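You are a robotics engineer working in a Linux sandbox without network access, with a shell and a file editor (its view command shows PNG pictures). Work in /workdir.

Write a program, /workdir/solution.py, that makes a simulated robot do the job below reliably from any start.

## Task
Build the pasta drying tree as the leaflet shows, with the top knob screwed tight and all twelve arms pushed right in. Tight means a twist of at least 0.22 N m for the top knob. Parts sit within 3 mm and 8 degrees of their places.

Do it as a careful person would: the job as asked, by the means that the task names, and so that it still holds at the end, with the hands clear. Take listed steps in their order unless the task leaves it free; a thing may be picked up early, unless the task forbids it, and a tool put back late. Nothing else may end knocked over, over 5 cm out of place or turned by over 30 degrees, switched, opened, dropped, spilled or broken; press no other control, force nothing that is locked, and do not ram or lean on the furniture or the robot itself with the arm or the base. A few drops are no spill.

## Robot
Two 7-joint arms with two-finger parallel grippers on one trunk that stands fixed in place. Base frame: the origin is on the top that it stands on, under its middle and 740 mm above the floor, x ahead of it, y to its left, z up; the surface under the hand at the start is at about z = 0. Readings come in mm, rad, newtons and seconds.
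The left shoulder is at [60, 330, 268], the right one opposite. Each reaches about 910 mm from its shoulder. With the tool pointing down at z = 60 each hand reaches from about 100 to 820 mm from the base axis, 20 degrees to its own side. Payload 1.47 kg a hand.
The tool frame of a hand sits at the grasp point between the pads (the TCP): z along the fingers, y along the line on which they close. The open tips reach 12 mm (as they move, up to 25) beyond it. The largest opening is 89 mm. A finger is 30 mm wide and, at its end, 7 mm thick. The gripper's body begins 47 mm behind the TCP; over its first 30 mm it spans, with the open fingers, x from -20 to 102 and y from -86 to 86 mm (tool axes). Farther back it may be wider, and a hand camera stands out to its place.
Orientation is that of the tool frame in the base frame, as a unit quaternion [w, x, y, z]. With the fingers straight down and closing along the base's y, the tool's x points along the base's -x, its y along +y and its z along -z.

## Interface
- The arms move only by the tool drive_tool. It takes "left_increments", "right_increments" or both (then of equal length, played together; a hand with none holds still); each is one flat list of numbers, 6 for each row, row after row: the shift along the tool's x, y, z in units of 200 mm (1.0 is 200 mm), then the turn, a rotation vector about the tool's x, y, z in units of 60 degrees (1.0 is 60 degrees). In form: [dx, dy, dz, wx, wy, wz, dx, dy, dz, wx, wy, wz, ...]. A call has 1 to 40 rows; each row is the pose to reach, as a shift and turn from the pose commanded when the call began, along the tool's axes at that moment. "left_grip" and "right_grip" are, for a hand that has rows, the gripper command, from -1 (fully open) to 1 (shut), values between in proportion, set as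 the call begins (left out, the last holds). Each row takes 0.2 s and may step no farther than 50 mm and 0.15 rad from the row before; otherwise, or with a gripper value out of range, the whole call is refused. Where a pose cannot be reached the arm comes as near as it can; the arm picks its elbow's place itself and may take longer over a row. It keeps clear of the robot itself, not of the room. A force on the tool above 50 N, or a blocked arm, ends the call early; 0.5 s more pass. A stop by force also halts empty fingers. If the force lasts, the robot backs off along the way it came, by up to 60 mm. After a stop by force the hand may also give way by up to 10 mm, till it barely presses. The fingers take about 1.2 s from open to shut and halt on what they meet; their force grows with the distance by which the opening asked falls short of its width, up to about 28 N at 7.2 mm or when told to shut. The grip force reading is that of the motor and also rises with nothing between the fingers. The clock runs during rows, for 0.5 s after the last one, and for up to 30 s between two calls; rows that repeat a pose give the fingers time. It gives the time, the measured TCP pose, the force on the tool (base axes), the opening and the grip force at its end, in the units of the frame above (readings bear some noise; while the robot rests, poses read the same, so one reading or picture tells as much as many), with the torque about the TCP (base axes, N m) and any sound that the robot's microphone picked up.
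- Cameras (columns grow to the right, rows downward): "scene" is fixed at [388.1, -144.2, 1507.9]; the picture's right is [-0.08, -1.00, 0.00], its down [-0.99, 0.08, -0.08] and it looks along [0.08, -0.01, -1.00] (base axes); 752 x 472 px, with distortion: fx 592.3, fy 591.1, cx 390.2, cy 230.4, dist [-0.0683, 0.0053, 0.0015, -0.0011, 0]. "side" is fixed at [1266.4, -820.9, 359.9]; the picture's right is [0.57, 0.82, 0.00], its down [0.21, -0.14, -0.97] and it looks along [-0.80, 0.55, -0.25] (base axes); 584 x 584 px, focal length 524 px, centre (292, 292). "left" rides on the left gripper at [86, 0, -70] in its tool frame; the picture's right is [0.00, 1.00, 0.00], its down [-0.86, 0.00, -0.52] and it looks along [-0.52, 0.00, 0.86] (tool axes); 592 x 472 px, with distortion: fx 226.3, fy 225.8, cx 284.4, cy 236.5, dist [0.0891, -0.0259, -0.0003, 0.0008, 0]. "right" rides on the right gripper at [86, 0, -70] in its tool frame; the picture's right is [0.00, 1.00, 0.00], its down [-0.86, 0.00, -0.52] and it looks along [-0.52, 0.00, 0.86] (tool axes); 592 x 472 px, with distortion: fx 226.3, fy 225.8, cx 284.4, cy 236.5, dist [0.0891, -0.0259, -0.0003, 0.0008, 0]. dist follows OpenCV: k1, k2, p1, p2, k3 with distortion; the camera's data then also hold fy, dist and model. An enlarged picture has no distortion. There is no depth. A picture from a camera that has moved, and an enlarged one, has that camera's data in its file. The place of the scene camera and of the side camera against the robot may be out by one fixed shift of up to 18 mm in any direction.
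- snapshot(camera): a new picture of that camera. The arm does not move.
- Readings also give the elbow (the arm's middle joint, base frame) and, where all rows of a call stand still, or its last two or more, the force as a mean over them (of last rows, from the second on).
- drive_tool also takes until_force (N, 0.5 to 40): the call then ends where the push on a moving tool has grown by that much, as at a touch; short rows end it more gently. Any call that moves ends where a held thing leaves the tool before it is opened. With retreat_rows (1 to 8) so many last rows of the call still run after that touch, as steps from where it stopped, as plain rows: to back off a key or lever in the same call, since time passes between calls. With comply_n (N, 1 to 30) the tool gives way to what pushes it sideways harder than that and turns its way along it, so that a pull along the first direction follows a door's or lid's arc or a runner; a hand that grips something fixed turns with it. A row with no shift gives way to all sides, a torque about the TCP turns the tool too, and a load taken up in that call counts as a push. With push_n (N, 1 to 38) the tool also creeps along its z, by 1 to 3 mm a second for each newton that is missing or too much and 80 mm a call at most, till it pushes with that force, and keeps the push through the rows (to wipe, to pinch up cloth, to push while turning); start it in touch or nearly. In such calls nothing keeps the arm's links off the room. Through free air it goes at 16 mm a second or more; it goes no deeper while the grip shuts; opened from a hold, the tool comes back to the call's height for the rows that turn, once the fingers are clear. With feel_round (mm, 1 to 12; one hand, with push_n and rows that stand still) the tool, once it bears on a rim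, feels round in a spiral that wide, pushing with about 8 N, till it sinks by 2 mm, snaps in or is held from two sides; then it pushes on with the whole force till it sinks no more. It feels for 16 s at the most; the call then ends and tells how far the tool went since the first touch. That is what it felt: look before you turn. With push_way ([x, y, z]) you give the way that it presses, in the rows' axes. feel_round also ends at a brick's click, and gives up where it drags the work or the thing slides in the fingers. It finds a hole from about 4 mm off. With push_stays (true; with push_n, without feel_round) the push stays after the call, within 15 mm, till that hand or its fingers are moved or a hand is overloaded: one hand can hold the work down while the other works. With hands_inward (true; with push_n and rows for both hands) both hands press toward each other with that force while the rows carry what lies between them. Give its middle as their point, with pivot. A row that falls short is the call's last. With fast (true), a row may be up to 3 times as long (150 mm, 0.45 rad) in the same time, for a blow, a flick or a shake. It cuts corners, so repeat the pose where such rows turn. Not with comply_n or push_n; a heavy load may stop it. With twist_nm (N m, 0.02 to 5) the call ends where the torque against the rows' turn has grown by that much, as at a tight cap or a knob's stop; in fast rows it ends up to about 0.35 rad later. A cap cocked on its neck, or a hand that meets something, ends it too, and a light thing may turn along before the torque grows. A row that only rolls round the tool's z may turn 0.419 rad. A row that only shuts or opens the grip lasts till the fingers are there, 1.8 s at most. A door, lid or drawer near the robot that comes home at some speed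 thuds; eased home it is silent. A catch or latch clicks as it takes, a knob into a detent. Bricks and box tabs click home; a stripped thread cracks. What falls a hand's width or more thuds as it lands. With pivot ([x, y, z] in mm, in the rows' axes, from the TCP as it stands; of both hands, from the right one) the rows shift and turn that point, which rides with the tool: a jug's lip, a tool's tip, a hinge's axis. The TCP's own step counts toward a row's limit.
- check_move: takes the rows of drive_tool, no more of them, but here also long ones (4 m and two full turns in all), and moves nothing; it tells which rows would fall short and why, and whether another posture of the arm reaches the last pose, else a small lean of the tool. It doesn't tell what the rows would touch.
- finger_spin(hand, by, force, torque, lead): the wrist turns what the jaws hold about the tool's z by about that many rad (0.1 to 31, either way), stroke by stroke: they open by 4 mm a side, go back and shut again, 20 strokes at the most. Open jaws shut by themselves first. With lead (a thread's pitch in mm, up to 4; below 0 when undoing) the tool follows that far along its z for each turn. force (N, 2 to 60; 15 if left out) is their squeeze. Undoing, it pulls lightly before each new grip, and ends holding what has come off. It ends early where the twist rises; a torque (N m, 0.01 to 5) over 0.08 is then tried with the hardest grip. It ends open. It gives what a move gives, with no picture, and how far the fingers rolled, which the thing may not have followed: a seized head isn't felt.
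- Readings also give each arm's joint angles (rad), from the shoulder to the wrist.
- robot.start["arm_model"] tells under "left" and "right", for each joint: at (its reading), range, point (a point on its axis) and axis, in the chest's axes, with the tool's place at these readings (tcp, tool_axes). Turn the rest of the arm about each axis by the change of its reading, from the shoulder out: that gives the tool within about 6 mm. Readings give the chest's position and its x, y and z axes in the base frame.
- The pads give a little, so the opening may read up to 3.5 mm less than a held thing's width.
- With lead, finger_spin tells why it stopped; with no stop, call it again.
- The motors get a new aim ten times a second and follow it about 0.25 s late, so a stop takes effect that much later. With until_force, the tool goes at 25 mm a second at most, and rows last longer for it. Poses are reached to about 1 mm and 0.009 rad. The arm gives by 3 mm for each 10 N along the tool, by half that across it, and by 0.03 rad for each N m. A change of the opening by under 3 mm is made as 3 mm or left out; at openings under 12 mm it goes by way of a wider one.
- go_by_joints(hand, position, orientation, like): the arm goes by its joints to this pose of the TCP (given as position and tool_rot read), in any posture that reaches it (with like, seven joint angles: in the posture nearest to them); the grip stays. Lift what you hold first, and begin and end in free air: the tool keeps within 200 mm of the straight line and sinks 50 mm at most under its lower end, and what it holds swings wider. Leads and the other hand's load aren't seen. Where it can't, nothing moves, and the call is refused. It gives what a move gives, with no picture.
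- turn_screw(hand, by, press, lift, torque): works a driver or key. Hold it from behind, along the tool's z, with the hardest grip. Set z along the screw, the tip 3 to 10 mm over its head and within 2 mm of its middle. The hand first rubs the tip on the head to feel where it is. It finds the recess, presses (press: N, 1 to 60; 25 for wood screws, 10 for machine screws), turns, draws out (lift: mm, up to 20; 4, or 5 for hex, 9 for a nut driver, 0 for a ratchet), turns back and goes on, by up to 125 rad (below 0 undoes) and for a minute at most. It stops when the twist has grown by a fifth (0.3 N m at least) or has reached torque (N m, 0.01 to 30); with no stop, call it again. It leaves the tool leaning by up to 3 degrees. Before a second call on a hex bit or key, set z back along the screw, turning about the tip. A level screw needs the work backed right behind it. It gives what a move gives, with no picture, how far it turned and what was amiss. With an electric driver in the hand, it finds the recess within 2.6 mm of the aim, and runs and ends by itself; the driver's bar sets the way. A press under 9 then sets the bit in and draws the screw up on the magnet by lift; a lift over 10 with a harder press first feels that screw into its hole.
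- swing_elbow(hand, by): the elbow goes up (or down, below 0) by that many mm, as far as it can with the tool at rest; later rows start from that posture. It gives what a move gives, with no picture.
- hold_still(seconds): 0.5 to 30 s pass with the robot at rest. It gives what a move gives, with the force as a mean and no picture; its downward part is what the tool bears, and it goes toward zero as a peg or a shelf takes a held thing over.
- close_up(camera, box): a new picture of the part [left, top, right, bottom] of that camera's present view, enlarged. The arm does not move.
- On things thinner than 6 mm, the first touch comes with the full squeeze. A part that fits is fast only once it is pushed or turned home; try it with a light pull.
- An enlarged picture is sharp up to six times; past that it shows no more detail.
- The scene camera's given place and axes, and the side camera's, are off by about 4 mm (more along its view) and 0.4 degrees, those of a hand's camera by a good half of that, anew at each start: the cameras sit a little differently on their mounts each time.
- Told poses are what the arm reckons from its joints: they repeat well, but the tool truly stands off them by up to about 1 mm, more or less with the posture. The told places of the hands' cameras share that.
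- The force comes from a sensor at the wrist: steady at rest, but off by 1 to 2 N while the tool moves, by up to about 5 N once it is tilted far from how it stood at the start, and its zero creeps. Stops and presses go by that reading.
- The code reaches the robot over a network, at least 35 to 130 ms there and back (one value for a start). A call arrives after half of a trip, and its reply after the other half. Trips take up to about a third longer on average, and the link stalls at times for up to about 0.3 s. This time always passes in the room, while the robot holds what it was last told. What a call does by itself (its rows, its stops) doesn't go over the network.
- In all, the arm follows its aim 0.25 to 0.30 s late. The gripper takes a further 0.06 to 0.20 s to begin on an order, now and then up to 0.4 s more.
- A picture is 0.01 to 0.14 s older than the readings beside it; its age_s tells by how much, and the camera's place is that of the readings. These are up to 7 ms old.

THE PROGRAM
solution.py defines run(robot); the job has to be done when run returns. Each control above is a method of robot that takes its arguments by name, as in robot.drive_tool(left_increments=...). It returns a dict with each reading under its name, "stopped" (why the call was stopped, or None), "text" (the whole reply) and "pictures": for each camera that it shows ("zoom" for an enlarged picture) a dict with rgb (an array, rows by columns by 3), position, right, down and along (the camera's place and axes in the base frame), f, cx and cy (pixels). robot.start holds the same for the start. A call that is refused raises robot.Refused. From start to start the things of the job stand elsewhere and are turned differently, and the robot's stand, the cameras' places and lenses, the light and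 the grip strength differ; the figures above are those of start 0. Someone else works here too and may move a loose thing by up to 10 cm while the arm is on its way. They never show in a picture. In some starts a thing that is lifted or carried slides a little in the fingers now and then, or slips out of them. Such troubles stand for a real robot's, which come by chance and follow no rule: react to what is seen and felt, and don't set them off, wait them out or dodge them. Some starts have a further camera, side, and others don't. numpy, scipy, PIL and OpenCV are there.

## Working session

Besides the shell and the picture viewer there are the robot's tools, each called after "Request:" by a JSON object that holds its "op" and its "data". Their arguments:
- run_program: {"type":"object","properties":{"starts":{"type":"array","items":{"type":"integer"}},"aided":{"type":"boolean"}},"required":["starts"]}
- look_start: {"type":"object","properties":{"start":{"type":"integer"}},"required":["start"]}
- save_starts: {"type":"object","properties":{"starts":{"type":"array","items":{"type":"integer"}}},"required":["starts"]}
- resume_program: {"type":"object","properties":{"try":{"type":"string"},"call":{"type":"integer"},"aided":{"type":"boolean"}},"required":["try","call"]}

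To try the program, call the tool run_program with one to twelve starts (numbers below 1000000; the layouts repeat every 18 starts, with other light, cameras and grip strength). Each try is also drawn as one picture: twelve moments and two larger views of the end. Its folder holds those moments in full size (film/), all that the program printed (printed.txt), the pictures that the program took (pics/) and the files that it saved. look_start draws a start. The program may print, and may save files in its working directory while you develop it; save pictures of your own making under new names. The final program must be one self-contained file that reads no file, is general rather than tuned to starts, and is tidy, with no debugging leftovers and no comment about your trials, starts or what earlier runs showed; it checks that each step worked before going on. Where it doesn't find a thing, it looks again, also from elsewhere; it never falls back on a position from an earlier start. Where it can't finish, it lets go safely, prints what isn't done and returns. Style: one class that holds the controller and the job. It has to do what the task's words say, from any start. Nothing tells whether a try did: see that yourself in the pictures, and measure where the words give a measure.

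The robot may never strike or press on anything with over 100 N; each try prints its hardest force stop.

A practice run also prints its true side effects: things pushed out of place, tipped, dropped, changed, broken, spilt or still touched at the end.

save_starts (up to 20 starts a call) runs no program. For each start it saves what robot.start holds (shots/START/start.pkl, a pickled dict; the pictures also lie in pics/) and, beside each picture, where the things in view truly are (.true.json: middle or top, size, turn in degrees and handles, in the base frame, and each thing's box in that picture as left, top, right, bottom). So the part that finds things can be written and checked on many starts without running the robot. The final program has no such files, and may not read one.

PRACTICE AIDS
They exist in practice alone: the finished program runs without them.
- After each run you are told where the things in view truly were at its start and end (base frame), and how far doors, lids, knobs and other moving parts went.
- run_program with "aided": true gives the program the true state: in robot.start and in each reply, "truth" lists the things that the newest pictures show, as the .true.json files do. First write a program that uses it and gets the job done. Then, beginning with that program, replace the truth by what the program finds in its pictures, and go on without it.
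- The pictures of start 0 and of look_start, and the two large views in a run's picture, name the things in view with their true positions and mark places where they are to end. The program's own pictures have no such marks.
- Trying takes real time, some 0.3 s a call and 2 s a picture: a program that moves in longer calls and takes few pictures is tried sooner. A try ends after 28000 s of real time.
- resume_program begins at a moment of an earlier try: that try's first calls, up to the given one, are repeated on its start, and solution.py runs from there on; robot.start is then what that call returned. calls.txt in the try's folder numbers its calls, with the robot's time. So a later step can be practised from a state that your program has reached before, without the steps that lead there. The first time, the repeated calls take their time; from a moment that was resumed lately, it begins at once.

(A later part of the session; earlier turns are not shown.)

```bash
cd /workdir; cat src/a_head.py src/b_parts.py src/e_see.py src/c_room.py
```

```text
"""Builds the pasta drying tree with two arms, guided by the hand cameras.

Lengths are in mm, forces in N; a pose is a 4 x 4 matrix in the base frame.
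A part's frame has its origin at the end that leads when it is fitted, and z along its axis.
"""
from functools import partial
from itertools import product

import cv2
import numpy as np
from scipy import ndimage
from scipy.spatial.transform import Rotation

HANDS = ('left', 'right')
OTHER = {'left': 'right', 'right': 'left'}
DEG = np.pi / 180
UP = np.array([0., 0., 1.])
FLOOR = -740.

# The arms: the left one mirrors the right one. The joints turn about z and y in turn.
MIRROR = {'left': np.array([-1., 1, -1, 1, -1, 1, -1]), 'right': np.ones(7)}
SHOULDER = {'left': np.array([60., 330, 268]), 'right': np.array([60., -330, 268])}
LINKS = np.array([[0, 0, 0], [0, 0, 0], [0, 0, 0], [52.5, 0, 293], [-77.5, 0, 342.5], [0, 0, 0], [-76, 0, 97],
                  [0, 0, 149.9]])
LOWEST = np.array([-3.054, -2.024, -3.054, -0.052, -3.054, -1.658, -3.054])
HIGHEST = np.array([3.054, 2.059, 3.054, 3.159, 3.054, 3.106, 3.054])
# Balls that cover an arm: link, x, y, z, radius. Link 7 is the tool.
ARM_BALLS = np.array([
    (0, 0, 0, -220, 62), (0, 0, 0, -150, 56), (0, 0, 0, -75, 56), (0, 0, 0, 0, 62), (1, 0, 80, 0, 64),
    (1, 0, 75, 70, 60), (1, 0, 35, 130, 60), (2, 0, 0, 190, 55), (2, 25, 0, 245, 58), (3, 0, 0, 0, 60),
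    (3, 0, -80, 0, 60), (3, -40, -75, 60, 56), (3, -72, -35, 115, 56), (3, -77, 0, 170, 48), (4, 0, -25, -120, 46),
    (4, 0, -65, -65, 42), (4, 0, -65, 0, 48), (5, 0, 0, 0, 54), (5, -40, 0, 0, 52), (5, -76, 0, 0, 52),
    (5, -76, 0, 50, 48), (7, 0, 0, -150, 46), (7, 0, 0, -112, 46), (7, 0, 20, -75, 32), (7, 0, -20, -75, 32),
    (7, -36, 0, -92, 28), (7, 88, 0, -74, 22), (7, 55, 0, -95, 16)], float)
# Capsules are rows of two ends and a radius.
MAST = np.array([(0, 0, 0, 0, 0, 36, 51), (0, 0, 40, 0, 0, 70, 43), (66, 16, 87, -66, 16, 87, 15), (66, -16, 87, -66, -16, 87, 15),
                 (-82, 0, 90, -82, 0, 94, 38), (-8, 0, 100, -125, 0, 600, 23), (-125, 0, 600, -100, 0, 790, 40)], float)
MAP_CORNER, MAP_CELL, MAP_SHAPE = np.array([-600., -1100, 0]), 10., (175, 205, 75)


def hole_frame(hole):
    """The frame of an arm's hole on the tree's axis, with z pointing outward. Odd holes are in the lower hub."""
    return level(UP * (223 if hole % 2 else 271), heading(hole * 30 * DEG))


def pair(hole):
    """The two opposite holes that the hands work on together."""
    return {'left': (hole + 6) % 12, 'right': hole}


def rod_grip(along, above, lean):
    """The tool's pose on a rod: over its y side, leaning so that fingers and camera face its leading end."""
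    return shift(0, above, along) @ turn(x=90 * DEG + lean) @ turn(z=-90 * DEG)


# Solids are coaxial: low end, high end, radius, fillet, is it a hexagon. Holes: frame, radius, is it a hexagon.
ARM_HOLES = [(hole_frame(hole) @ shift(z=28.9), 5.95, False) for hole in range(12)]
SHAPES = dict(
    foot=dict(solids=[(0, 18, 84.9, 1.4, False), (18, 44, 18.95, 1.6, False)],
              holes=[(shift(z=44), 8.1, True), (shift(62, 0, 44), 5.3, False)]),
    post=dict(solids=[(0, 25, 7.8, 2, True), (25, 190.4, 14.05, 1.2, False), (190.5, 265, 7, 1.2, True),
                      (265, 275, 3.8, 1, False)]),
    wand=dict(solids=[(0, 148.5, 4.8, 1.1, False), (148.5, 180, 7.9, 2.7, False)]),
    **{name: dict(solids=[(0, 28, 29, 2, False)],
                  holes=[(shift(z=28.1), 7.16, True)] + [(shift(z=-z) @ T, *rest) for T, *rest in ARM_HOLES[odd::2]])
       for name, z, odd in (('cherry', 209, 1), ('walnut', 257, 0))},
    spacer=dict(solids=[(0, 20, 16, 1, False)], holes=[(shift(z=20), 8.5, False)]),
    knob=dict(solids=[(0, 16, 12.9, .4, False), (16, 30.3, 17.75, 1.1, False)]),
    arm=dict(solids=[(0, 150, 6, 1, False)]))
# The places of the trunk's parts in the foot's frame, in the leaflet's order.
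SEATS = dict(post=shift(z=19), wand=shift(62, 0, 18), cherry=shift(z=209), spacer=shift(z=237), walnut=shift(z=257),
             knob=shift(z=285))
CUP = dict(solids=[(0, 26.2, 9.3, .1, False)])
# Edges of the open fingers, and the hand camera's usual place, in the tool frame.
FINGER = np.array([[(11.9, 53.2, 14.3), (11.8, 49, 14.2)], [(11.8, 54.5, 12.2), (11.8, 54.6, -1.3)],
                   [(11.9, 55.5, -5.4), (11.9, 55.7, -23.5)], [(10.4, 44.4, 10.1), (-6.9, 44.4, 10)],
                   [(-12.9, 44.2, 4.6), (-13, 44.2, -22.6)]])
FINGERS = dict(lines=np.vstack([FINGER, FINGER * [1, -1, 1]]))
CAMERA = shift(86, 0, -70) @ turn(y=-31.27 * DEG) @ turn(z=90 * DEG)
RODS = ('post', 'wand', 'arm')
# How each part stands out: weights for lightness, redness and blueness; the contrast; heights of what is spotted;
# how far from its middle or axis the two colours are taken; the least share of its edges that must show.
LOOKS = dict(foot=((.3, -1, 1), .45, [10], (64, 102), .65), cherry=((0, 1, 0), .3, [14], (20, 39), .62),
             wand=((0, 1, 0), .22, [20.5, 7], (0, 11), .62), post=((1, 0, 0), .25, [30.2, 14], (0, 20), .68),
             walnut=((-.6, -.5, 1), .35, [14], (20, 39), .72), arm=((1, 0, 0), .22, [22, 6], (0, 11), .74),
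             spacer=((-1, 0, 0), .7, [20], (3, 12), .73), knob=((-.6, -.5, 1), .35, [18], (11, 26), .8))
MAP = np.stack(np.meshgrid(*(MAP_CORNER[i] + MAP_CELL * np.arange(MAP_SHAPE[i]) for i in (0, 1)), 0., indexing='ij'), -1)[:, :, 0]
ARM_GRIP = rod_grip(100, 12, 30 * DEG)
END_PUSH = rod_grip(168, 6, 8 * DEG)  # the narrow side of the shut fingers bears on the arm's outer end
END_FOR_END = shift(z=150) @ turn(y=np.pi)
FACINGS = np.arange(-165, -14, 15) * DEG  # directions from the tree's axis to the right hand
PITCH = 1.25  # of the knob's thread
HOME = 13.  # from the tree's axis to the inner end of an arm that is right in
RIM = 29.  # from the tree's axis to the mouths of the holes
# Where an arm's tip is tried, across and up from where the camera shows its hole.
TAPS = [(0, 0), (0, 2.3), (0, -2.3), (2, 1.2), (-2, 1.2), (0, 4.6), (2, -1.2), (-2, -1.2), (2, 3.5), (-2, 3.5), (0, -4.6),
        (2, -3.5), (-2, -3.5), (0, 6.9), (4, 0), (-4, 0)]
WIND_UP = 8 * DEG  # how far the trunk's joints twist before the foot turns along
# What the fingers take hold of: its width, their opening before, and the TCP's height on a standing part.
GRIPS = dict(foot=(37.6, 56, 42), post=(28, 46, None), wand=(10, 26, None), cherry=(58, 74, 35), spacer=(32, 48, 28),
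             walnut=(58, 74, 30), knob=(35.5, 51, 36), arm=(12, 24, None))

    # ----- seeing

    def picture(self, hand, points=None):
        """A picture by a hand's camera: a whole one, or one enlarged around some points."""
        if points is None:
            picture = self.lens[hand] = self.call('snapshot', camera=hand)['pictures'][hand]
        else:
            at = pixels(dict(self.lens[hand], eye=self.tool(hand) @ self.mount[hand]), points)
            size = np.array(self.lens[hand]['rgb'].shape[1::-1])
            half = np.clip(np.ptp(at, axis=0) / 2 + 14, 42, size / 2)
            centre = np.clip((at.max(0) + at.min(0)) / 2, half, size - half)
            box = np.rint(np.r_[centre - half, centre + half]).tolist()
            picture = self.call('close_up', camera=hand, box=box)['pictures']['zoom']
        half, tip = self.opening(hand) / 2, fingertip(self.opening(hand))
        fingers = np.array([(x, side * y, z, r) for side in (1, -1) for x, y, z, r in
                            [(x, half + 7, tip - back, 8.5) for x in (-7, 7) for back in range(4, 46, 6)]
                            + [(0, half + 18, tip - 52, 20), (0, half / 2 + 46, -48, 22)]])
        fingers[:, :3] = put(self.tool(hand), fingers[:, :3])
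        arms = [self.as_capsules(h, self.joints(h))[:21 if h == hand else None, 3:] for h in HANDS]
        return dict(picture, eye=self.tool(hand) @ self.mount.get(hand, CAMERA), blockers=np.vstack([fingers, beads(MAST), *arms]),
                    log=np.log(cv2.GaussianBlur(np.float32(picture['rgb']), (0, 0), .7) + 25))

    def calibrate(self, hand):
        """Finds the camera's place on the hand from where it shows the open fingers."""
        pictures = [dict(self.picture(hand), eye=CAMERA, blockers=np.zeros((0, 4)))]
        x, share = fit(lambda x: [(FINGERS, shift(*x), picture) for picture in pictures], [2.5] * 3)
        self.log('calibrate', hand, x, share)  #D
        self.mount[hand] = shift(*-x) @ CAMERA
        if share.mean() < .7:
            self.rise([hand], 40)
            raise RuntimeError(f'the {hand} camera does not show the fingers clearly')

    def chart(self, hand, end):
        """Takes two pictures, here and at the pose end, and adds what they show to the map of the room."""
        first = self.picture(hand)
        self.move({hand: end})
        if np.linalg.norm(self.tool(hand)[:3, 3] - end[:3, 3]) < 30:
            points = stereo(first, self.picture(hand))[::2]
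            if self.tree is not None:
                points = points[np.linalg.norm((points - self.tree[:3, 3])[:, :2], axis=1) > 210]
            self.cloud = np.vstack([self.cloud, points])
        for h in HANDS:
            for x, y, _, radius in np.vstack([self.as_capsules(h, self.joints(h))[8:, 3:], np.r_[SHOULDER[h], 130]]):
                self.known |= np.hypot(MAP[..., 0] - x, MAP[..., 1] - y) < radius + 15
        self.update_map()

    def update_map(self):
        heights = height_map(self.cloud, self.known)
        self.room = MAP_CELL * ndimage.distance_transform_edt(heights[..., None] <= np.arange(MAP_SHAPE[2]) * MAP_CELL)
        self.table = hull(level_cells(self.cloud, 0, 12, 1)) & (heights == 0) & (MAP[..., 0] > -250)

    def take_up_view(self, target, need):
        """Brings a hand's camera high over a place, to see much of what is needed. Returns the hand and its two poses."""
        wanted = (need > .1 * need.max()) & (np.linalg.norm(MAP - target, axis=2) < 160)
        blockers, options = np.vstack([beads(MAST), beads(self.standing())]), []
        for hand in (hand for hand in HANDS if not self.held[hand]):
            inward = unit((SHOULDER[hand] + (350, 0, 0) - target) * (1, 1, 0))
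            for aside, height in ((0, 600), (130, 560), (260, 520)):
                eye = target + aside * inward + height * UP
                hidden = need[wanted] @ ~unblocked(eye, MAP[wanted], blockers) / (need[wanted].sum() + 1e-9)
                for side in self.random.random() + np.arange(8) * 45 * DEG:
                    T = turn(*np.cross(-UP, unit(target - eye))) @ downward((0, 0, 0), side, 13 * DEG)
                    T = shift(*(eye - put(T, CAMERA[:3, 3]))) @ T
                    poses = [T @ shift(y=-90), T]
                    options.append((self.effort(hand, poses, floors=[330] * 2) + aside / 110 + 6 * hidden, hand, eye, poses))
        for hand in sorted(HANDS, key=lambda h: min([option[0] for option in options if option[1] == h], default=np.inf)):
            cost, _, eye, poses = min((option for option in options if option[1] == hand), key=lambda option: option[0],
                                      default=(np.inf,) * 4)
            self.log('glance', target, hand, cost)  #D
            if cost < np.inf:
                cone = [np.r_[target, target + (eye - target) * part, radius] for part, radius in ((.3, 200), (.9, 60))]
                if self.try_reach(hand, poses, cone, floors=[330] * 2):
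                    return hand, poses
        return None, None

    def glance(self, need):
        """Looks down on the place where a look is needed most, and notes the parts and the bare table there."""
        blurred = ndimage.gaussian_filter(need, 11)
        target = MAP[np.unravel_index(np.argmax(blurred), need.shape)]
        hand, poses = self.take_up_view(target, need)
        self.unseen[np.linalg.norm(MAP - target, axis=2) < 130] *= .4
        if not hand:
            return
        if self.opening(hand) < 85:
            self.grip([hand], 90)
        self.chart(hand, poses[1])
        corners = [(x, y, 100) for x in (-72, 72) for y in (-95, 8)]
        picture = self.picture(hand, put(self.tool(hand) @ self.mount[hand], corners))
        picture['blockers'] = np.vstack([picture['blockers'], beads(self.standing())])
        names = [name for name in LOOKS if name not in self.fitted and (name != 'foot' or self.tree is None)]
        found = find_parts(picture, names, target, 420)
        self.log('  found', [(name, round(share, 2)) for name, _, share in found])  #D
        for name, T, share in found:
            if self.table[cells_under(put(T, np.outer([0, .5, 1], UP) * length(name)))].all():
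                self.note(name, T, share - .5 * (1 - unit(picture['eye'][:3, 3] - middle(name, T))[2]))
        seen = in_sight(picture, MAP) & (unit(MAP - picture['eye'][:3, 3])[..., 2] < -.75)
        self.unseen *= 1 - .9 * ndimage.uniform_filter(np.float32(ndimage.binary_erosion(seen, iterations=4)), 9)
        if (seen & self.table).sum() > 100:
            self.bare = np.where(seen, (self.bare + np.where(plain_cells(picture, seen & self.table), 1, -1)).clip(-2, 2), self.bare)

    def note(self, name, T, certainty):
        """Keeps a part in mind, unless a surer sighting contradicts it."""
        def clashes(other, S, _):
            if other == name != 'arm':
                return True
            core = np.linspace(*put(T, np.outer([.25, .75], UP) * length(name)), 9)
            return np.median(capsule_gaps(core * (1, 1, 0), capsule(other, S)[None] * (1, 1, 0, 1, 1, 0, 1))) < 9

        certainty -= .2 * sum(name == other and np.linalg.norm(at - middle(name, T)) < 15 for other, at in self.phantoms)
        rivals = [part for part in self.loose if clashes(*part)]
        if all(part[2] <= certainty for part in rivals):
            self.forget(*rivals)
            self.loose.append((name, T, certainty))

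    def forget(self, *parts):
        self.loose = [part for part in self.loose if not any(part is gone for gone in parts)]

    def suspect(self, place, radius):
        """Makes the next search begin around a place."""
        self.unseen = np.maximum(self.unseen, .2 + 40 * (np.linalg.norm((MAP - place)[..., :2], axis=2) < radius))

    def search(self, wanted, looks, sure=0.):
        """Looks over the table till as many of each part are known as wanted; tells whether they are.

        It looks first near the other parts, and where something lies that is not accounted for."""
        within = np.min([np.linalg.norm((MAP - SHOULDER[hand])[..., :2], axis=2) for hand in HANDS], 0)
        within = (within < 800) & (within > 110) & (capsule_gaps(MAP, MAST[:1]) > 10)
        for look in range(looks + 1):
            if all(sum(part[0] == name and part[2] > sure for part in self.loose) >= n for name, n in wanted.items()):
                return True
            if look < looks:
                known = np.vstack([self.standing(), *(capsule(*part[:2]) for part in self.loose if part[2] > sure), MAST[0]])
                gaps = capsule_gaps(MAP, known * (1, 1, 0, 1, 1, 0, 1))
                chance = (.1 + np.exp(-(gaps / 280) ** 2)) * np.where((self.bare > 0) | (gaps < 12), .1, 1)
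                self.glance(self.unseen * chance * self.table * within)
        return False

    def find(self, name):
        if not (self.search({name: 1}, 5, .55) or self.search({name: 1}, 4)):
            raise RuntimeError(f'the {name} is nowhere to be seen')
        return next(part for part in self.loose if part[0] == name)

    def measure(self, hand, part):
        """Looks closely at a loose part under the hand and returns what is now known of it."""
        def fitted(guess, sigma):
            x, share = fit(lambda x: [(SHAPES[name], lying(name, guess, x), picture)], sigma)
            T = lying(name, guess, x)
            return share[0] - .4 * (not looks_like(picture, name, T, name in RODS)), T

        name, T, _ = part
        around = [rim(bulk(name)[2] + 8, False, 8)[0] + z * UP for z in (-8, length(name) + 8)]
        picture = self.picture(hand, put(T, np.vstack(around)))
        if name in RODS:
            resting = [level(middle(name, T) * (1, 1, 0) + z * UP, T[:3, 2] * (1, 1, 0)) @ shift(z=-length(name) / 2)
                       for z in LOOKS[name][2]]
            resting += [guess @ shift(z=sum(bulk(name)[:2])) @ turn(y=np.pi) for guess in resting if name != 'arm']
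            fits = [fitted(guess, [6, 6, .04]) for guess in resting]
            leaning = max((fitted(guess, [4, 4, .03, 5, .05]) for _, guess in fits), key=lambda f: f[0])
            fits += [leaning] * int(leaning[0] > max(f[0] for f in fits) + .08)
        else:
            fits = [fitted(T, [6, 6, .06] if name == 'foot' else [6, 6, .3, 1.2])]
        share, T = max(fits, key=lambda f: f[0])
        self.log('measure', name, middle(name, T), np.degrees([bearing(T[:3, 2 * (name in RODS)]), T[2, 2] * (name in RODS)]), [round(f[0], 2) for f in fits], name in RODS and (round(leaning[0], 2), middle(name, leaning[1])[2].round(1), np.degrees(leaning[1][2, 2]).round(1)), looks_like(picture, name, T, name in RODS))  #D
        self.draw(picture, [(SHAPES[name], T)])  #D
        self.forget(part)
        if share <= .6:
            self.suspect(middle(name, part[1]), 130)
            self.phantoms.append((name, middle(name, part[1])))
            raise RuntimeError(f'the {name} is not where it was')
        self.note(name, T, 2.)
        return self.loose[-1]

    def still_holds(self, hand):
        """Makes sure that the fingers still hold their part."""
        name = self.held[hand][0]
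        if abs(self.opening(hand) - GRIPS[name][0]) > 4:
            self.held[hand] = None
            self.suspect(self.tool(hand)[:3, 3], 200)
            raise RuntimeError(f'the {name} is not in the {hand} hand as it should be')

    def check_hold(self, hand, also=np.zeros((0, 3))):
        """Measures how the part sits in the fingers, from a picture that also shows some points. Returns the picture."""
        def fitted(sigma, search=True, start=0):
            def moved(x):
                return nudge(np.r_[(start + x)[:5], 0]) @ hold @ turn(z=x[5])

            x, share = fit(lambda x: [(SHAPES[name], tool @ moved(x), picture)], sigma, search)
            return share[0] - .06 * np.any(start), moved(x)

        self.still_holds(hand)
        name, hold = self.held[hand]
        near = np.vstack([rim(bulk(name)[2] + 3, False, 8)[0] + z * UP for z in (-3, min(length(name), 40))])
        picture, tool = self.picture(hand, np.vstack([put(self.tool(hand) @ hold, near), also])), self.tool(hand)
        firm, wide = fitted([.5, .3, .5, .004, .003, .08]), np.array([4, .6, 4, .015, .06, .1])
        fits = [fitted(wide, False), fitted(wide)]
        while len(fits) < 8 and max(share for share, _ in fits + [firm]) < .8:
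            fits.append(fitted(wide, start=self.random.normal(0, 1.8 * wide)))
        slid = max(fits, key=lambda f: f[0])
        # A rod's distance from the camera shows only faintly, so it takes clear signs that it has slid.
        needed = .15 if name in RODS and np.linalg.norm((slid[1] - firm[1])[:3, 3]) < 3 else .04 if name in RODS else -.03
        self.held[hand] = name, (slid if slid[0] > firm[0] + needed else firm)[1]
        self.log('  hold', hand, name, firm[0], slid[0], offset(slid[1] @ inv(hold)) * np.repeat([1, 57.3], 3), 'tip', (slid[1] - hold)[:3, 3], 'SLID' * bool(slid[0] > firm[0] + needed))  #D
        self.draw(picture, [(SHAPES[name], tool @ self.held[hand][1])])  #D
        return picture

    def locate(self, hand, picture, shapes, frame, sigma):
        """Corrects a frame by a picture of the shapes that stand in it; sigma is for its shift and its turn.

        Returns it with the share of the first shape's edges that were found."""
        load = [(SHAPES[self.held[hand][0]], self.tool(hand) @ self.held[hand][1], picture)] if self.held[hand] else []

        def scene(x):
            return [(shape, frame @ nudge(x) @ T, picture) for shape, T in shapes] + load

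        x, share = fit(scene, sigma)
        if share[0] < .8:
            wide = fit(scene, np.multiply(sigma, [3, 3, 1, 1, 1, 2.5]))
            x, share = wide if wide[1].sum() > share.sum() + .08 else (x, share)
        self.log('  locate', hand, x[:3], np.degrees(x[3:]), share)  #D
        self.draw(picture, [entry[:2] for entry in scene(x)])  #D
        if share[0] < .45:
            if not self.fitted:
                self.suspect(self.tree[:3, 3], 130)
                self.tree = None
            raise RuntimeError('the tree does not look as it should')
        return frame @ shift(*x[:3]) @ turn(z=x[5]), share[0]

    def stack(self, above, holes=()):
        """The shape of the trunk as far as it is built, from some height up."""
        solids = [(max(low + SEATS[name][2, 3], above), high + SEATS[name][2, 3], *rest) for name in self.fitted if name != 'wand'
                  for low, high, *rest in SHAPES[name]['solids'] if high + SEATS[name][2, 3] > above]
        return dict(solids=solids, holes=[ARM_HOLES[hole] for hole in holes])


def stereo(a, b):
    """The points that two pictures, taken side by side, show alike."""
    base = b['eye'][:3, 3] - a['eye'][:3, 3]
    x = unit(base)
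    y = unit(np.cross(a['eye'][:3, 2], x))
    focus, width, height, most = 240., 640, 500, 112
    u, v = np.meshgrid(np.arange(width + most, dtype=float), np.arange(height, dtype=float))
    rays = np.dstack([(u - most - width / 2) / focus, (v - height / 2) / focus, np.ones_like(u)]) @ [x, y, np.cross(x, y)]
    views = [sample(cv2.GaussianBlur(p['rgb'], (0, 0), .7), pixels(p, p['eye'][:3, 3] + 100 * rays)) for p in (a, b)]
    apart = cv2.StereoSGBM_create(0, most, 5, P1=600, P2=4000, disp12MaxDiff=1, uniquenessRatio=10, speckleWindowSize=150,
                                  speckleRange=1, mode=cv2.STEREO_SGBM_MODE_SGBM_3WAY).compute(*views) / 16
    grey = [np.float32(view.mean(2)) for view in views]
    first, second = (cv2.Sobel(g, cv2.CV_32F, 1, 0) / 8 for g in (grey[0], sample(grey[1], np.dstack([u - apart, v]))))
    both, power, other = (cv2.blur(p, (7, 7)) for p in (first * second, first ** 2, second ** 2))
    sure = (apart > 12) & (both > .8 * np.sqrt(np.abs(power * other))) & (power > .3)
    points = a['eye'][:3, 3] + rays[sure] * (focus * np.linalg.norm(base) / apart[sure])[:, None]
    for picture in (a, b):
        wide = dict(picture, blockers=picture['blockers'] * [1, 1, 1, 1.3])
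        points = points[in_sight(wide, points + 15 * unit(points - picture['eye'][:3, 3]))]
    return points


def cells_under(points):
    """The index of the map's cells under some points."""
    index = np.rint((points[:, :2] - MAP_CORNER[:2]) / MAP_CELL).astype(int)
    return tuple(np.clip(index, 0, np.subtract(MAP_SHAPE[:2], 1)).T)


def plain_cells(picture, table):
    """The cells of the map in which a picture shows the table's own colour and no sharp edge."""
    tints = np.array([tint(picture, MAP + (x, y, 0)) for x in (-6, -2, 2, 6) for y in (-6, -2, 2, 6)])
    usual = np.abs(tints.mean(0) - np.median(tints[0][table], 0)) < (.45, .15, .15)
    return usual.all(2) & (np.ptp(tints[..., 0], axis=0) < .22)


def cell_counts(points):
    """How many points lie over each cell of the map."""
    bounds = [MAP_CORNER[i] + MAP_CELL * (np.arange(MAP_SHAPE[i] + 1) - .5) for i in (0, 1)]
    return np.histogram2d(points[:, 0], points[:, 1], bounds)[0]


def hull(cells):
    """The convex hull of some cells of the map."""
    filled = np.zeros(cells.shape, np.uint8)
    if cells.any():
        cv2.fillConvexPoly(filled, cv2.convexHull(np.int32(np.argwhere(cells)[:, ::-1])), 1)
    return filled > 0


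def level_cells(points, height, tolerance, least):
    """The cells that belong to wide surfaces at some height."""
    dense = ndimage.uniform_filter(cell_counts(points[np.abs(points[:, 2] - height) < tolerance]), 3) > least
    return large(ndimage.binary_opening(dense, iterations=1), 150)


def large(cells, least):
    groups = ndimage.label(ndimage.binary_dilation(cells, iterations=2))[0]
    return cells & (np.bincount(groups.ravel(), cells.ravel())[groups] >= least)


def solid(cells, points):
    """The groups of cells that have points at several heights, or very many: stray matches float at one height."""
    groups, count = ndimage.label(ndimage.binary_dilation(cells, iterations=2))
    layers = np.histogram2d(groups[cells_under(points)], points[:, 2], [np.arange(count + 2), np.arange(35, 700, 20)])[0]
    return cells & (((layers > 10).sum(1) >= 4) | (layers.sum(1) > 1000))[groups]


def height_map(points, known):
    """The height of what stands taller than the loose parts. A wall may stand wherever no table or floor was seen."""
    tall = points[(points[:, 2] > 65) & (points[:, 2] < 700)]
    above, below = (ndimage.gaussian_filter(cell_counts(p), 1) for p in (tall, points[np.abs(points[:, 2] - 10) < 30]))
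    heights = np.zeros(MAP_SHAPE[:2])
    for z in range(65, 700, 15):
        heights[ndimage.gaussian_filter(cell_counts(tall[tall[:, 2] > z]), 1) > 1.2] = z + 15
    heights *= solid(large((heights > 0) & (above > below), 30), points)
    heights = ndimage.grey_dilation(ndimage.grey_closing(heights, 7), 3)
    seen = hull(level_cells(points, 0, 12, 2) | level_cells(points, FLOOR, 60, 1))
    seen = ndimage.distance_transform_edt(np.pad(seen, 1))[1:-1, 1:-1] > 6.5
    return np.where(hull(seen | known), heights, 2000)
```

```bash
cd /workdir; ls runs | tail -30; for d in runs/02[78]_*; do echo "== $d"; grep -E "Could not|Not done|built" $d/printed.txt | cut -c1-150 | uniq -c | head -14; done
```

```text
022_start40
023_start40
024_start40
025_start40
026_start40
027_start54
027_start55
027_start56
027_start57
027_start59
027_start61
027_start62
027_start63
027_start64
027_start66
027_start70
027_start71
028_start72
028_start75
028_start76
028_start78
028_start80
028_start82
028_start83
028_start85
028_start86
028_start87
029_start82
030_start82
031_start82
== runs/027_start54
      1 Could not fit the cherry: the right hand did not get hold of the cherry
      7 Could not fit the knob: the right hand found no way
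      1 Not done: fit the knob; screw the knob tight; push in 12 arms
== runs/027_start55
      1 Could not push in 12 arms: an arm did not go into its hole
      1 Could not push in 10 arms: the right hand did not get hold of the arm
      6 Could not push in 10 arms: the hands found no way to the tree
      1 Not done: push in 10 arms
== runs/027_start56
      7 Could not fit the spacer: the spacer is nowhere to be seen
      1 Not done: fit the spacer; fit the walnut; fit the knob; screw the knob tight; push in 12 arms
== runs/027_start57
== runs/027_start59
      1 Could not push in 12 arms: an arm did not go into its hole
      7 Could not push in 8 arms: two arms are not right in
      1 Not done: push in 8 arms
== runs/027_start61
      7 Could not push in 12 arms: the hands found no way to the tree
      1 Not done: push in 12 arms
== runs/027_start62
== runs/027_start63
      3 Could not look for the parts: the right hand found no way
      2 Could not push in 8 arms: an arm did not go into its hole
      2 Could not push in 6 arms: an arm did not go into its hole
      5 Could not push in 6 arms: the right hand did not get hold of the arm
      1 Not done: push in 6 arms
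== runs/027_start64
      7 Could not push in 10 arms: the hands found no way to the tree
      1 Not done: push in 10 arms
== runs/027_start66
      7 Could not fit the wand: the wand is out of reach
      1 Not done: fit the wand; fit the cherry; fit the spacer; fit the walnut; fit the knob; screw the knob tight; push in 12 arms
== runs/027_start70
      1 Could not fit the wand: the wand is nowhere to be seen
      1 Could not fit the wand: the wand is not where it was
      1 Could not fit the cherry: the cherry is not in the right hand as it should be
      7 Could not push in 10 arms: the hands found no way to the tree
      1 Not done: push in 10 arms
== runs/027_start71
      1 Could not fit the spacer: the right hand did not get hold of the spacer
      4 Could not push in 4 arms: there is no arm for the right hand
      1 Could not push in 2 arms: the arm is not where it was
      6 Could not push in 2 arms: there is no arm for the left hand
      1 Not done: push in 2 arms
== runs/028_start72
      1 Could not push in 12 arms: two arms are not right in
      1 Could not push in 6 arms: the arm is not where it was
      7 Could not push in 4 arms: an arm did not go into its hole
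      1 Not done: push in 4 arms
== runs/028_start75
      1 Could not fit the cherry: the right hand did not get hold of the cherry
      7 Could not push in 6 arms: an arm did not go into its hole
      1 Not done: push in 6 arms
== runs/028_start76
      1 Could not fit the cherry: the right hand did not get hold of the cherry
      1 Could not fit the walnut: the walnut is not in the right hand as it should be
      1 Could not fit the walnut: the right arm met something
      1 Could not push in 4 arms: the arm is not where it was
      1 Could not push in 2 arms: the left hand did not get hold of the arm
      1 The tree is built.
== runs/028_start78
      1 Could not fit the post: the right hand did not get hold of the post
      7 Could not push in 2 arms: the right hand did not get an arm
      1 Not done: push in 2 arms
== runs/028_start80
      1 Could not bring far parts nearer: the right hand did not get hold of the arm
      1 Could not fit the knob: the knob is not where it was
      1 Could not push in 12 arms: the arm is not in the right hand as it should be
      1 Could not push in 6 arms: the left hand did not get hold of the arm
      2 Could not push in 4 arms: the right hand did not get hold of the arm
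      1 Could not push in 2 arms: the right hand did not get hold of the arm
      1 Could not push in 2 arms: the right hand did not get an arm
      1 Could not push in 2 arms: the right hand did not get hold of the arm
      1 Could not push in 2 arms: the right hand did not get an arm
      1 Could not push in 2 arms: the right hand did not get hold of the arm
      2 Could not push in 2 arms: the right hand found no way
      1 Not done: push in 2 arms
== runs/028_start82
      3 Could not push in 10 arms: the arm is not in the right hand as it should be
      1 Could not push in 8 arms: the arm is not where it was
      7 Could not push in 6 arms: an arm did not go into its hole
      1 Not done: push in 6 arms
== runs/028_start83
      2 Could not fit the cherry: the cherry is not where it was
      2 Could not fit the walnut: the walnut is not where it was
      3 Could not push in 6 arms: the right hand did not get hold of the arm
      1 The tree is built.
== runs/028_start85
      1 Could not push in 8 arms: an arm did not go into its hole
      7 Could not push in 2 arms: the right hand did not get hold of the arm
      1 Not done: push in 2 arms
== runs/028_start86
      1 Could not fit the spacer: the right hand did not get hold of the spacer
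      1 Could not push in 12 arms: the left hand did not get hold of the arm
      1 Could not push in 8 arms: the right hand did not get hold of the arm
      4 Could not push in 4 arms: two arms are not right in
      7 Could not push in 2 arms: the left hand did not get hold of the arm
      1 Not done: push in 2 arms
== runs/028_start87
      1 Could not fit the post: the tree does not look as it should
      1 Could not push in 6 arms: an arm did not go into its hole
      2 Could not push in 6 arms: the right arm met something
      1 Could not push in 2 arms: the arm is not in the right hand as it should be
      1 Could not push in 2 arms: the right hand did not get hold of the arm
      1 Could not push in 2 arms: the right arm met something
      1 Could not push in 2 arms: the tree does not look as it should
      1 Could not push in 2 arms: the right arm met something
      2 Could not push in 2 arms: an arm did not go into its hole
      1 Not done: push in 2 arms
```

```bash
cd /workdir; cat src/b_geom.py | sed -n 1,168p; cat dev/dv.py; cat src/z_dev.py
```

```text
def unit(v):
    v = np.asarray(v, float)
    return v / (np.linalg.norm(v, axis=-1, keepdims=True) + 1e-12)


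def pose(p=(0, 0, 0), R=None):
    T = np.eye(4)
    T[:3, 3] = p
    if R is not None:
        T[:3, :3] = R
    return T


def shift(x=0., y=0., z=0.):
    return pose((x, y, z))


def turn(x=0., y=0., z=0.):
    return pose(R=Rotation.from_rotvec((x, y, z)).as_matrix())


def nudge(v):
    """The pose of a shift v[:3] and a rotation vector v[3:]."""
    return shift(*v[:3]) @ turn(*v[3:6])


def offset(T):
    """The shift and the rotation vector of a pose."""
    return np.r_[T[:3, 3], Rotation.from_matrix(T[:3, :3]).as_rotvec()]


def inv(T):
    return pose(-T[:3, :3].T @ T[:3, 3], T[:3, :3].T)


def put(T, points):
    return np.asarray(points, float) @ T[:3, :3].T + T[:3, 3]


def heading(angle):
    return np.array([np.cos(angle), np.sin(angle), 0.])


def bearing(v):
    return np.arctan2(v[1], v[0])


def wrap(angle, period=2 * np.pi):
    return (angle + period / 2) % period - period / 2


def level(origin, axis):
    """The frame of a rod that starts at origin and runs along axis, with y upward."""
    z = unit(axis)
    x = unit(np.cross(UP, z))
    return pose(origin, np.c_[x, np.cross(z, x), z])


def downward(p, camera_side, lean=0.):
    """A tool pose at p with the fingers down, then leaning toward the side that the camera is on."""
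    return pose(p) @ turn(z=camera_side) @ turn(x=np.pi) @ turn(y=lean)


def capsule_gaps(points, capsules):
    """The distance from each point to the nearest of the capsules."""
    a, d = capsules[:, :3], capsules[:, 3:6] - capsules[:, :3]
    length2 = (d * d).sum(1) + 1e-9
    along = points @ d.T - (a * d).sum(1)
    t = np.clip(along / length2, 0, 1)
    square = (points * points).sum(-1)[..., None] - 2 * points @ a.T + (a * a).sum(1) + t * (t * length2 - 2 * along)
    return (np.sqrt(np.maximum(square, 0)) - capsules[:, 6]).min(-1)


def rotations(angles, axis):
    i, j = (axis + 1) % 3, (axis + 2) % 3
    R = np.zeros((len(angles), 3, 3))
    R[:, axis, axis] = 1
    R[:, i, i] = R[:, j, j] = np.cos(angles)
    R[:, j, i] = np.sin(angles)
    R[:, i, j] = -R[:, j, i]
    return R


def link_frames(hand, Q):
    """Origins and axes of the seven links and the tool, for each row of joint angles."""
    Q = np.atleast_2d(Q) * MIRROR[hand]
    P, R = np.zeros((len(Q), 8, 3)), np.zeros((len(Q), 8, 3, 3))
    p, axes = SHOULDER[hand], np.eye(3)
    for j in range(8):
        p = p + axes @ LINKS[j]
        axes = axes @ (rotations(Q[:, j], 2 - j % 2) if j < 7 else np.diag([-1., -1, 1]))
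        P[:, j], R[:, j] = p, axes
    return P, R


def tool_pose(hand, q):
    P, R = link_frames(hand, q)
    return pose(P[0, 7], R[0, 7])


def jacobians(hand, P, R):
    axes = np.stack([R[:, j, :, 2 - j % 2] for j in range(7)], 1) * MIRROR[hand][:, None]
    return np.concatenate([np.cross(axes, P[:, 7:] - P[:, :7]), axes], 2).transpose(0, 2, 1)


def solve_joints(hand, T, samples=90):
    """All postures that put the tool at T, for evenly spaced angles of the last joint."""
    q7 = np.linspace(LOWEST[6], HIGHEST[6], samples)
    R6 = T[:3, :3] @ rotations(np.pi - q7, 2)
    wrist = T[:3, 3] - LINKS[7, 2] * T[:3, 2] - R6 @ LINKS[6] - SHOULDER[hand]
    reach = np.linalg.norm(wrist, axis=1)
    upper, fore = np.linalg.norm(LINKS[3:5], axis=1)
    bend = (reach ** 2 - upper ** 2 - fore ** 2) / (2 * upper * fore)
    ok = np.abs(bend) < 1
    q7, R6, u = q7[ok], R6[ok], unit(wrist[ok])
    q4 = np.arccos(bend[ok]) + np.arctan2(np.abs(LINKS[3:5, 0]), LINKS[3:5, 2]).sum()
    R4 = rotations(q4, 1)
    u0 = unit(LINKS[3] + R4 @ LINKS[4])
    v0 = np.cross([0, 1, 0], u0)
    along = (R6[:, :, 1] * u).sum(1)
    across = R6[:, :, 1] - along[:, None] * u
    swivel = -(R4[:, :, 2] * u0).sum(1) * along / ((R4[:, :, 2] * v0).sum(1) * np.linalg.norm(across, axis=1) + 1e-12)
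    ok = np.abs(swivel) < 1
    q4, q7, R4, R6, u, u0, v0, across, swivel = (a[ok] for a in (q4, q7, R4, R6, u, u0, v0, unit(across), swivel))
    found = []
    for side in (1, -1):
        v = swivel[:, None] * across + side * np.sqrt(1 - swivel[:, None] ** 2) * np.cross(u, across)
        R3 = np.stack([u, v, np.cross(u, v)], 2) @ np.stack([u0, v0, np.cross(u0, v0)], 1)
        M = (R3 @ R4).transpose(0, 2, 1) @ R6
        q5, q6 = np.arctan2(-M[:, 0, 1], M[:, 1, 1]), np.arctan2(-M[:, 2, 0], M[:, 2, 2])
        for s in (1, -1):
            found.append(np.c_[np.arctan2(s * R3[:, 1, 2], s * R3[:, 0, 2]), s * np.arccos(np.clip(R3[:, 2, 2], -1, 1)),
                               np.arctan2(s * R3[:, 2, 1], -s * R3[:, 2, 0]), q4, q5, q6, q7])
    Q = np.vstack(found)
    return Q[((Q > LOWEST) & (Q < HIGHEST)).all(1)] * MIRROR[hand]


def follow(hand, Q, T):
    """Carries postures on to the tool pose T with the least joint motion; also tells which got there."""
    weights = np.array([1, 1, 1, 200, 200, 200.])
    for _ in range(12):
        P, R = link_frames(hand, Q)
        miss = np.c_[T[:3, 3] - P[:, 7], Rotation.from_matrix(T[:3, :3] @ R[:, 7].transpose(0, 2, 1)).as_rotvec()]
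        miss *= weights
        there = np.abs(miss).max(1) < 1
        if there.all():
            break
        J = jacobians(hand, P, R) * weights[:, None]
        step = (J.transpose(0, 2, 1) @ np.linalg.solve(J @ J.transpose(0, 2, 1) + 25 * np.eye(6), miss[..., None]))[..., 0]
        Q = Q + step * np.minimum(1, .3 / (np.abs(step).max(1, keepdims=True) + 1e-9))
    return Q, there


def joint_room(Q):
    return np.minimum(Q - LOWEST, HIGHEST - Q)


def fingertip(width):
    """How far the fingers reach beyond the TCP at some opening."""
    return 24.7 - 12.7 * (width / 89) ** 2


def beads(capsules):
    """Balls along capsules, as rows of centre and radius."""
    return np.vstack([np.zeros((0, 4))] + [np.linspace(c[[0, 1, 2, 6]], c[3:], int(np.linalg.norm(c[3:6] - c[:3]) / c[6]) + 2)
                                           for c in capsules])
"""offline helpers"""
import sys,pickle,glob,json,time
import numpy as np, cv2
np.set_printoptions(precision=2,suppress=True,linewidth=220)
def load(*files):
    g={}
    for f in files: exec(compile(open('/workdir/src/'+f).read(),f,'exec'),g)
    return g
def truth(s):
    T={}
    for f in glob.glob(f'/workdir/shots/{s%18}/pics/*.true.json'):
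        for t in json.load(open(f))['things']: T[(t['name'],tuple(t['centre']))]=t
    return list(T.values())
def pictures(g,s,kind=None):
    """survey pictures of run 013 with calibrated mounts"""
    from types import SimpleNamespace as NS
    G=NS(**g); D=pickle.load(open(f'/workdir/runs/013_start{s}/survey.pkl','rb')); out=[]; M={}
    fb=np.array([(x,sd*51,z,9) for x in(-6,6) for sd in(1,-1) for z in range(-22,14,6)]+[(0,sd*y,z,r) for sd in(1,-1) for y,z,r in((58,-32,20),(70,-48,22))],float)
    for d in D:
        p=d['p']; p['log']=np.log(cv2.GaussianBlur(p['rgb'].astype(np.float32),(0,0),.7)+25); h=d['h']
        if h not in M:
            q=dict(p,eye=G.CAMERA,blockers=np.zeros((0,4))); x,_=G.fit(lambda x:[(G.FINGERS,G.shift(*x),q)],[2,2,2]); M[h]=G.shift(*-x)@G.CAMERA
        u,_,v=np.linalg.svd(np.c_[p['right'],p['down'],p['along']]); p['told']=G.pose(p['position'],u@v)
        p['eye']=d['T']@M[h]; B=[np.c_[G.put(d['T'],fb[:,:3]),fb[:,3]]]
        for k in G.HANDS:
            t=G.ARM_BALLS*[1,1,G.MIRROR[k][0],1,1]
            t=t[t[:,0]<7] if k==h else np.vstack([t,[(7,0,50,-15,30),(7,0,-50,-15,30)]])
            P,R=G.link_frames(k,d['q'][k]); l=t[:,0].astype(int); B.append(np.c_[P[0,l]+np.einsum('kij,kj->ki',R[0,l],t[:,1:4]),t[:,4]])
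        B+=[np.linspace(m[[0,1,2,6]],m[3:],n) for m,n in zip(G.MAST,(2,4,14,5))]
        p['blockers']=np.vstack(B); p['kind']=d['kind']; p['h']=h
        if kind in(None,d['kind']): out.append(p)
    return out
def true_parts(g,s):
    from types import SimpleNamespace as NS
    G=NS(**g); out=[]
    for t in truth(s):
        n=t['name']; c=np.array(t['centre']); a=t['yaw']*G.DEG
        if 'arm' in n: u=G.heading(a); out.append(('arm',G.level(c-75*u,u)))
        elif 'post' in n or 'wand' in n: u=G.heading(a+np.pi/2); out.append((n.split()[1],G.level(c-t['size'][2]/2*u,u)))
        else: out.append(('foot' if 'foot' in n else 'spacer' if 'spacer' in n else n.split()[0],G.shift(c[0],c[1],0)@G.turn(z=a-(30*G.DEG if 'foot' in n else 0))))
    return out
STARTS=[18,19,20,21,22,23,24,25,26,27,28,35]
ALL='a_head.py b_geom.py b_parts.py c_vision.py c_find.py c_room.py'.split()
def builder(ck):
    """an offline builder from a checkpoint"""
    from types import SimpleNamespace as NS
    g={}; src=''.join(open(f'/workdir/src/{n}.py').read() for n in 'a_head b_geom b_parts c_vision c_find c_room d_robot e_see f_job g_arms h_main'.split())
    exec(compile(src,'all','exec'),g)
    D=pickle.load(open(ck,'rb')); b=g['TreeBuilder'](NS(start=D['now'])); b.__dict__.update(D)
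    b.cloud=np.float64(b.cloud)
    for k in ('known','bare','unseen'):
        a=getattr(b,k); a=a*2 if k=='bare' and a.dtype==bool else a; setattr(b,k,np.pad(a,[(0,n-m) for n,m in zip(g['MAP_SHAPE'],a.shape)]))
    if len(b.cloud): b.update_map()
    b.log=lambda *a: print(*a); b.draw=lambda *a: None
    return b,NS(**g)
def dumps(pattern):
    for f in sorted(glob.glob('/workdir/runs/'+pattern)):
        p=pickle.load(open(f,'rb')); p['file']=f; p['log']=np.log(cv2.GaussianBlur(p['rgb'].astype(np.float32),(0,0),.7)+25)
        import os
        e=sorted(glob.glob(f.replace('/pic','/ent')[:-4]+'*'),key=os.path.getmtime); p['ents']=[pickle.load(open(x,'rb')) for x in e]; p['ent']=p['ents'][-1] if e else None
        yield p


import pickle, time, os, sys, builtins, zipfile, resource


def keep(name, data):
    with zipfile.ZipFile('dump.zip', 'a') as z:
        z.writestr(name, data if isinstance(data, bytes) else pickle.dumps(data))


LOG = open('log.txt', 'w')


def print(*a, **k):
    builtins.print(*a, **dict(k, file=LOG, flush=True))
    if 'file' not in k:
        builtins.print(*a)


np.set_printoptions(legacy='1.25')
np.set_printoptions(precision=2, suppress=True, linewidth=250)


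class Dev(TreeBuilder):
    n = 0

    def call(self, name, **a):
        r = TreeBuilder.call(self, name, **a)
        self.n += 1
        self.truth = r.get('truth')
        extra = [l for l in r['text'].split('\n') if l and not l.startswith(('left_', 'right_', 'chest', 't:', 'left joints', 'right joints', 'head pan', 'stops so far'))]
        if name not in ('snapshot', 'close_up') and (r['stopped'] or extra):
            self.log('  !', name, ' | '.join(e.split('; the commanded')[0] for e in extra)[:200])
        return r

    def log(self, *a):
        print(self.n, round(self.now['t']), *[round(float(v), 2) if isinstance(v, (float, np.floating)) else v for v in a], flush=True, file=LOG)

    def picture(self, hand, points=None):
        p = TreeBuilder.picture(self, hand, points)
        p['n'] = self.n
        if points is not None:
            keep(f'pic{self.n:04d}.pkl', dict({k: v for k, v in p.items() if k != 'log'}, truth=self.truth, hand=hand, tool=self.tool(hand), held=self.held[hand],
                             tree=self.tree, fitted=list(self.fitted), arms=dict(self.arms), by=sys._getframe(1).f_code.co_name))
        return p

    def draw(self, picture, entries):
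        im = picture['rgb'][..., ::-1].copy()
        for shape, T in entries:
            pts = outline(shape, put(inv(T), picture['eye'][:3, 3]))[0]
            for u in pixels(picture, put(T, pts)):
                cv2.circle(im, (int(round(u[0] * 8)), int(round(u[1] * 8))), 6, (0, 255, 0), -1, cv2.LINE_AA, 3)
        self.drawn = getattr(self, 'drawn', 0) + 1
        keep(f'ent{self.n:04d}_{self.drawn % 10}.pkl', entries)
        keep(f'fit{self.n:04d}_{self.drawn % 10}.jpg', cv2.imencode('.jpg', im)[1].tobytes())

    def checkpoint(self, words):
        self.log('==', words, f'cpu {time.process_time():.0f} real {time.time() - self.t0:.0f} mem {resource.getrusage(0).ru_maxrss // 1024}')
        D = {k: v for k, v in self.__dict__.items() if k not in ('robot', 'now', 't0')}
        D['room'] = None
        D['cloud'] = np.int16(np.clip(D['cloud'], -3000, 3000).round())
        D['lens'] = {h: dict(p) for h, p in D['lens'].items()}
        D['now'] = {k: v for k, v in self.now.items() if k != 'pictures'}
        if self.n != getattr(self, 'kept', None):
            self.kept = self.n
            keep(f'ck{self.n:04d}.pkl', D)
        if STOP and STOP in words:
            raise StopIteration


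def run(robot):
    b = Dev(robot)
    b.t0 = time.time()
    if RESUME:
        D = pickle.load(open(RESUME, 'rb'))
        D.pop('now')
        b.__dict__.update(D)
        b.cloud = np.float64(b.cloud)
        if len(b.cloud):
            b.update_map()
    try:
        script(b) if 'script' in globals() else b.build()
    except StopIteration:
        pass
    b.log('end', f'cpu {time.process_time():.0f} real {time.time() - b.t0:.0f}')
```

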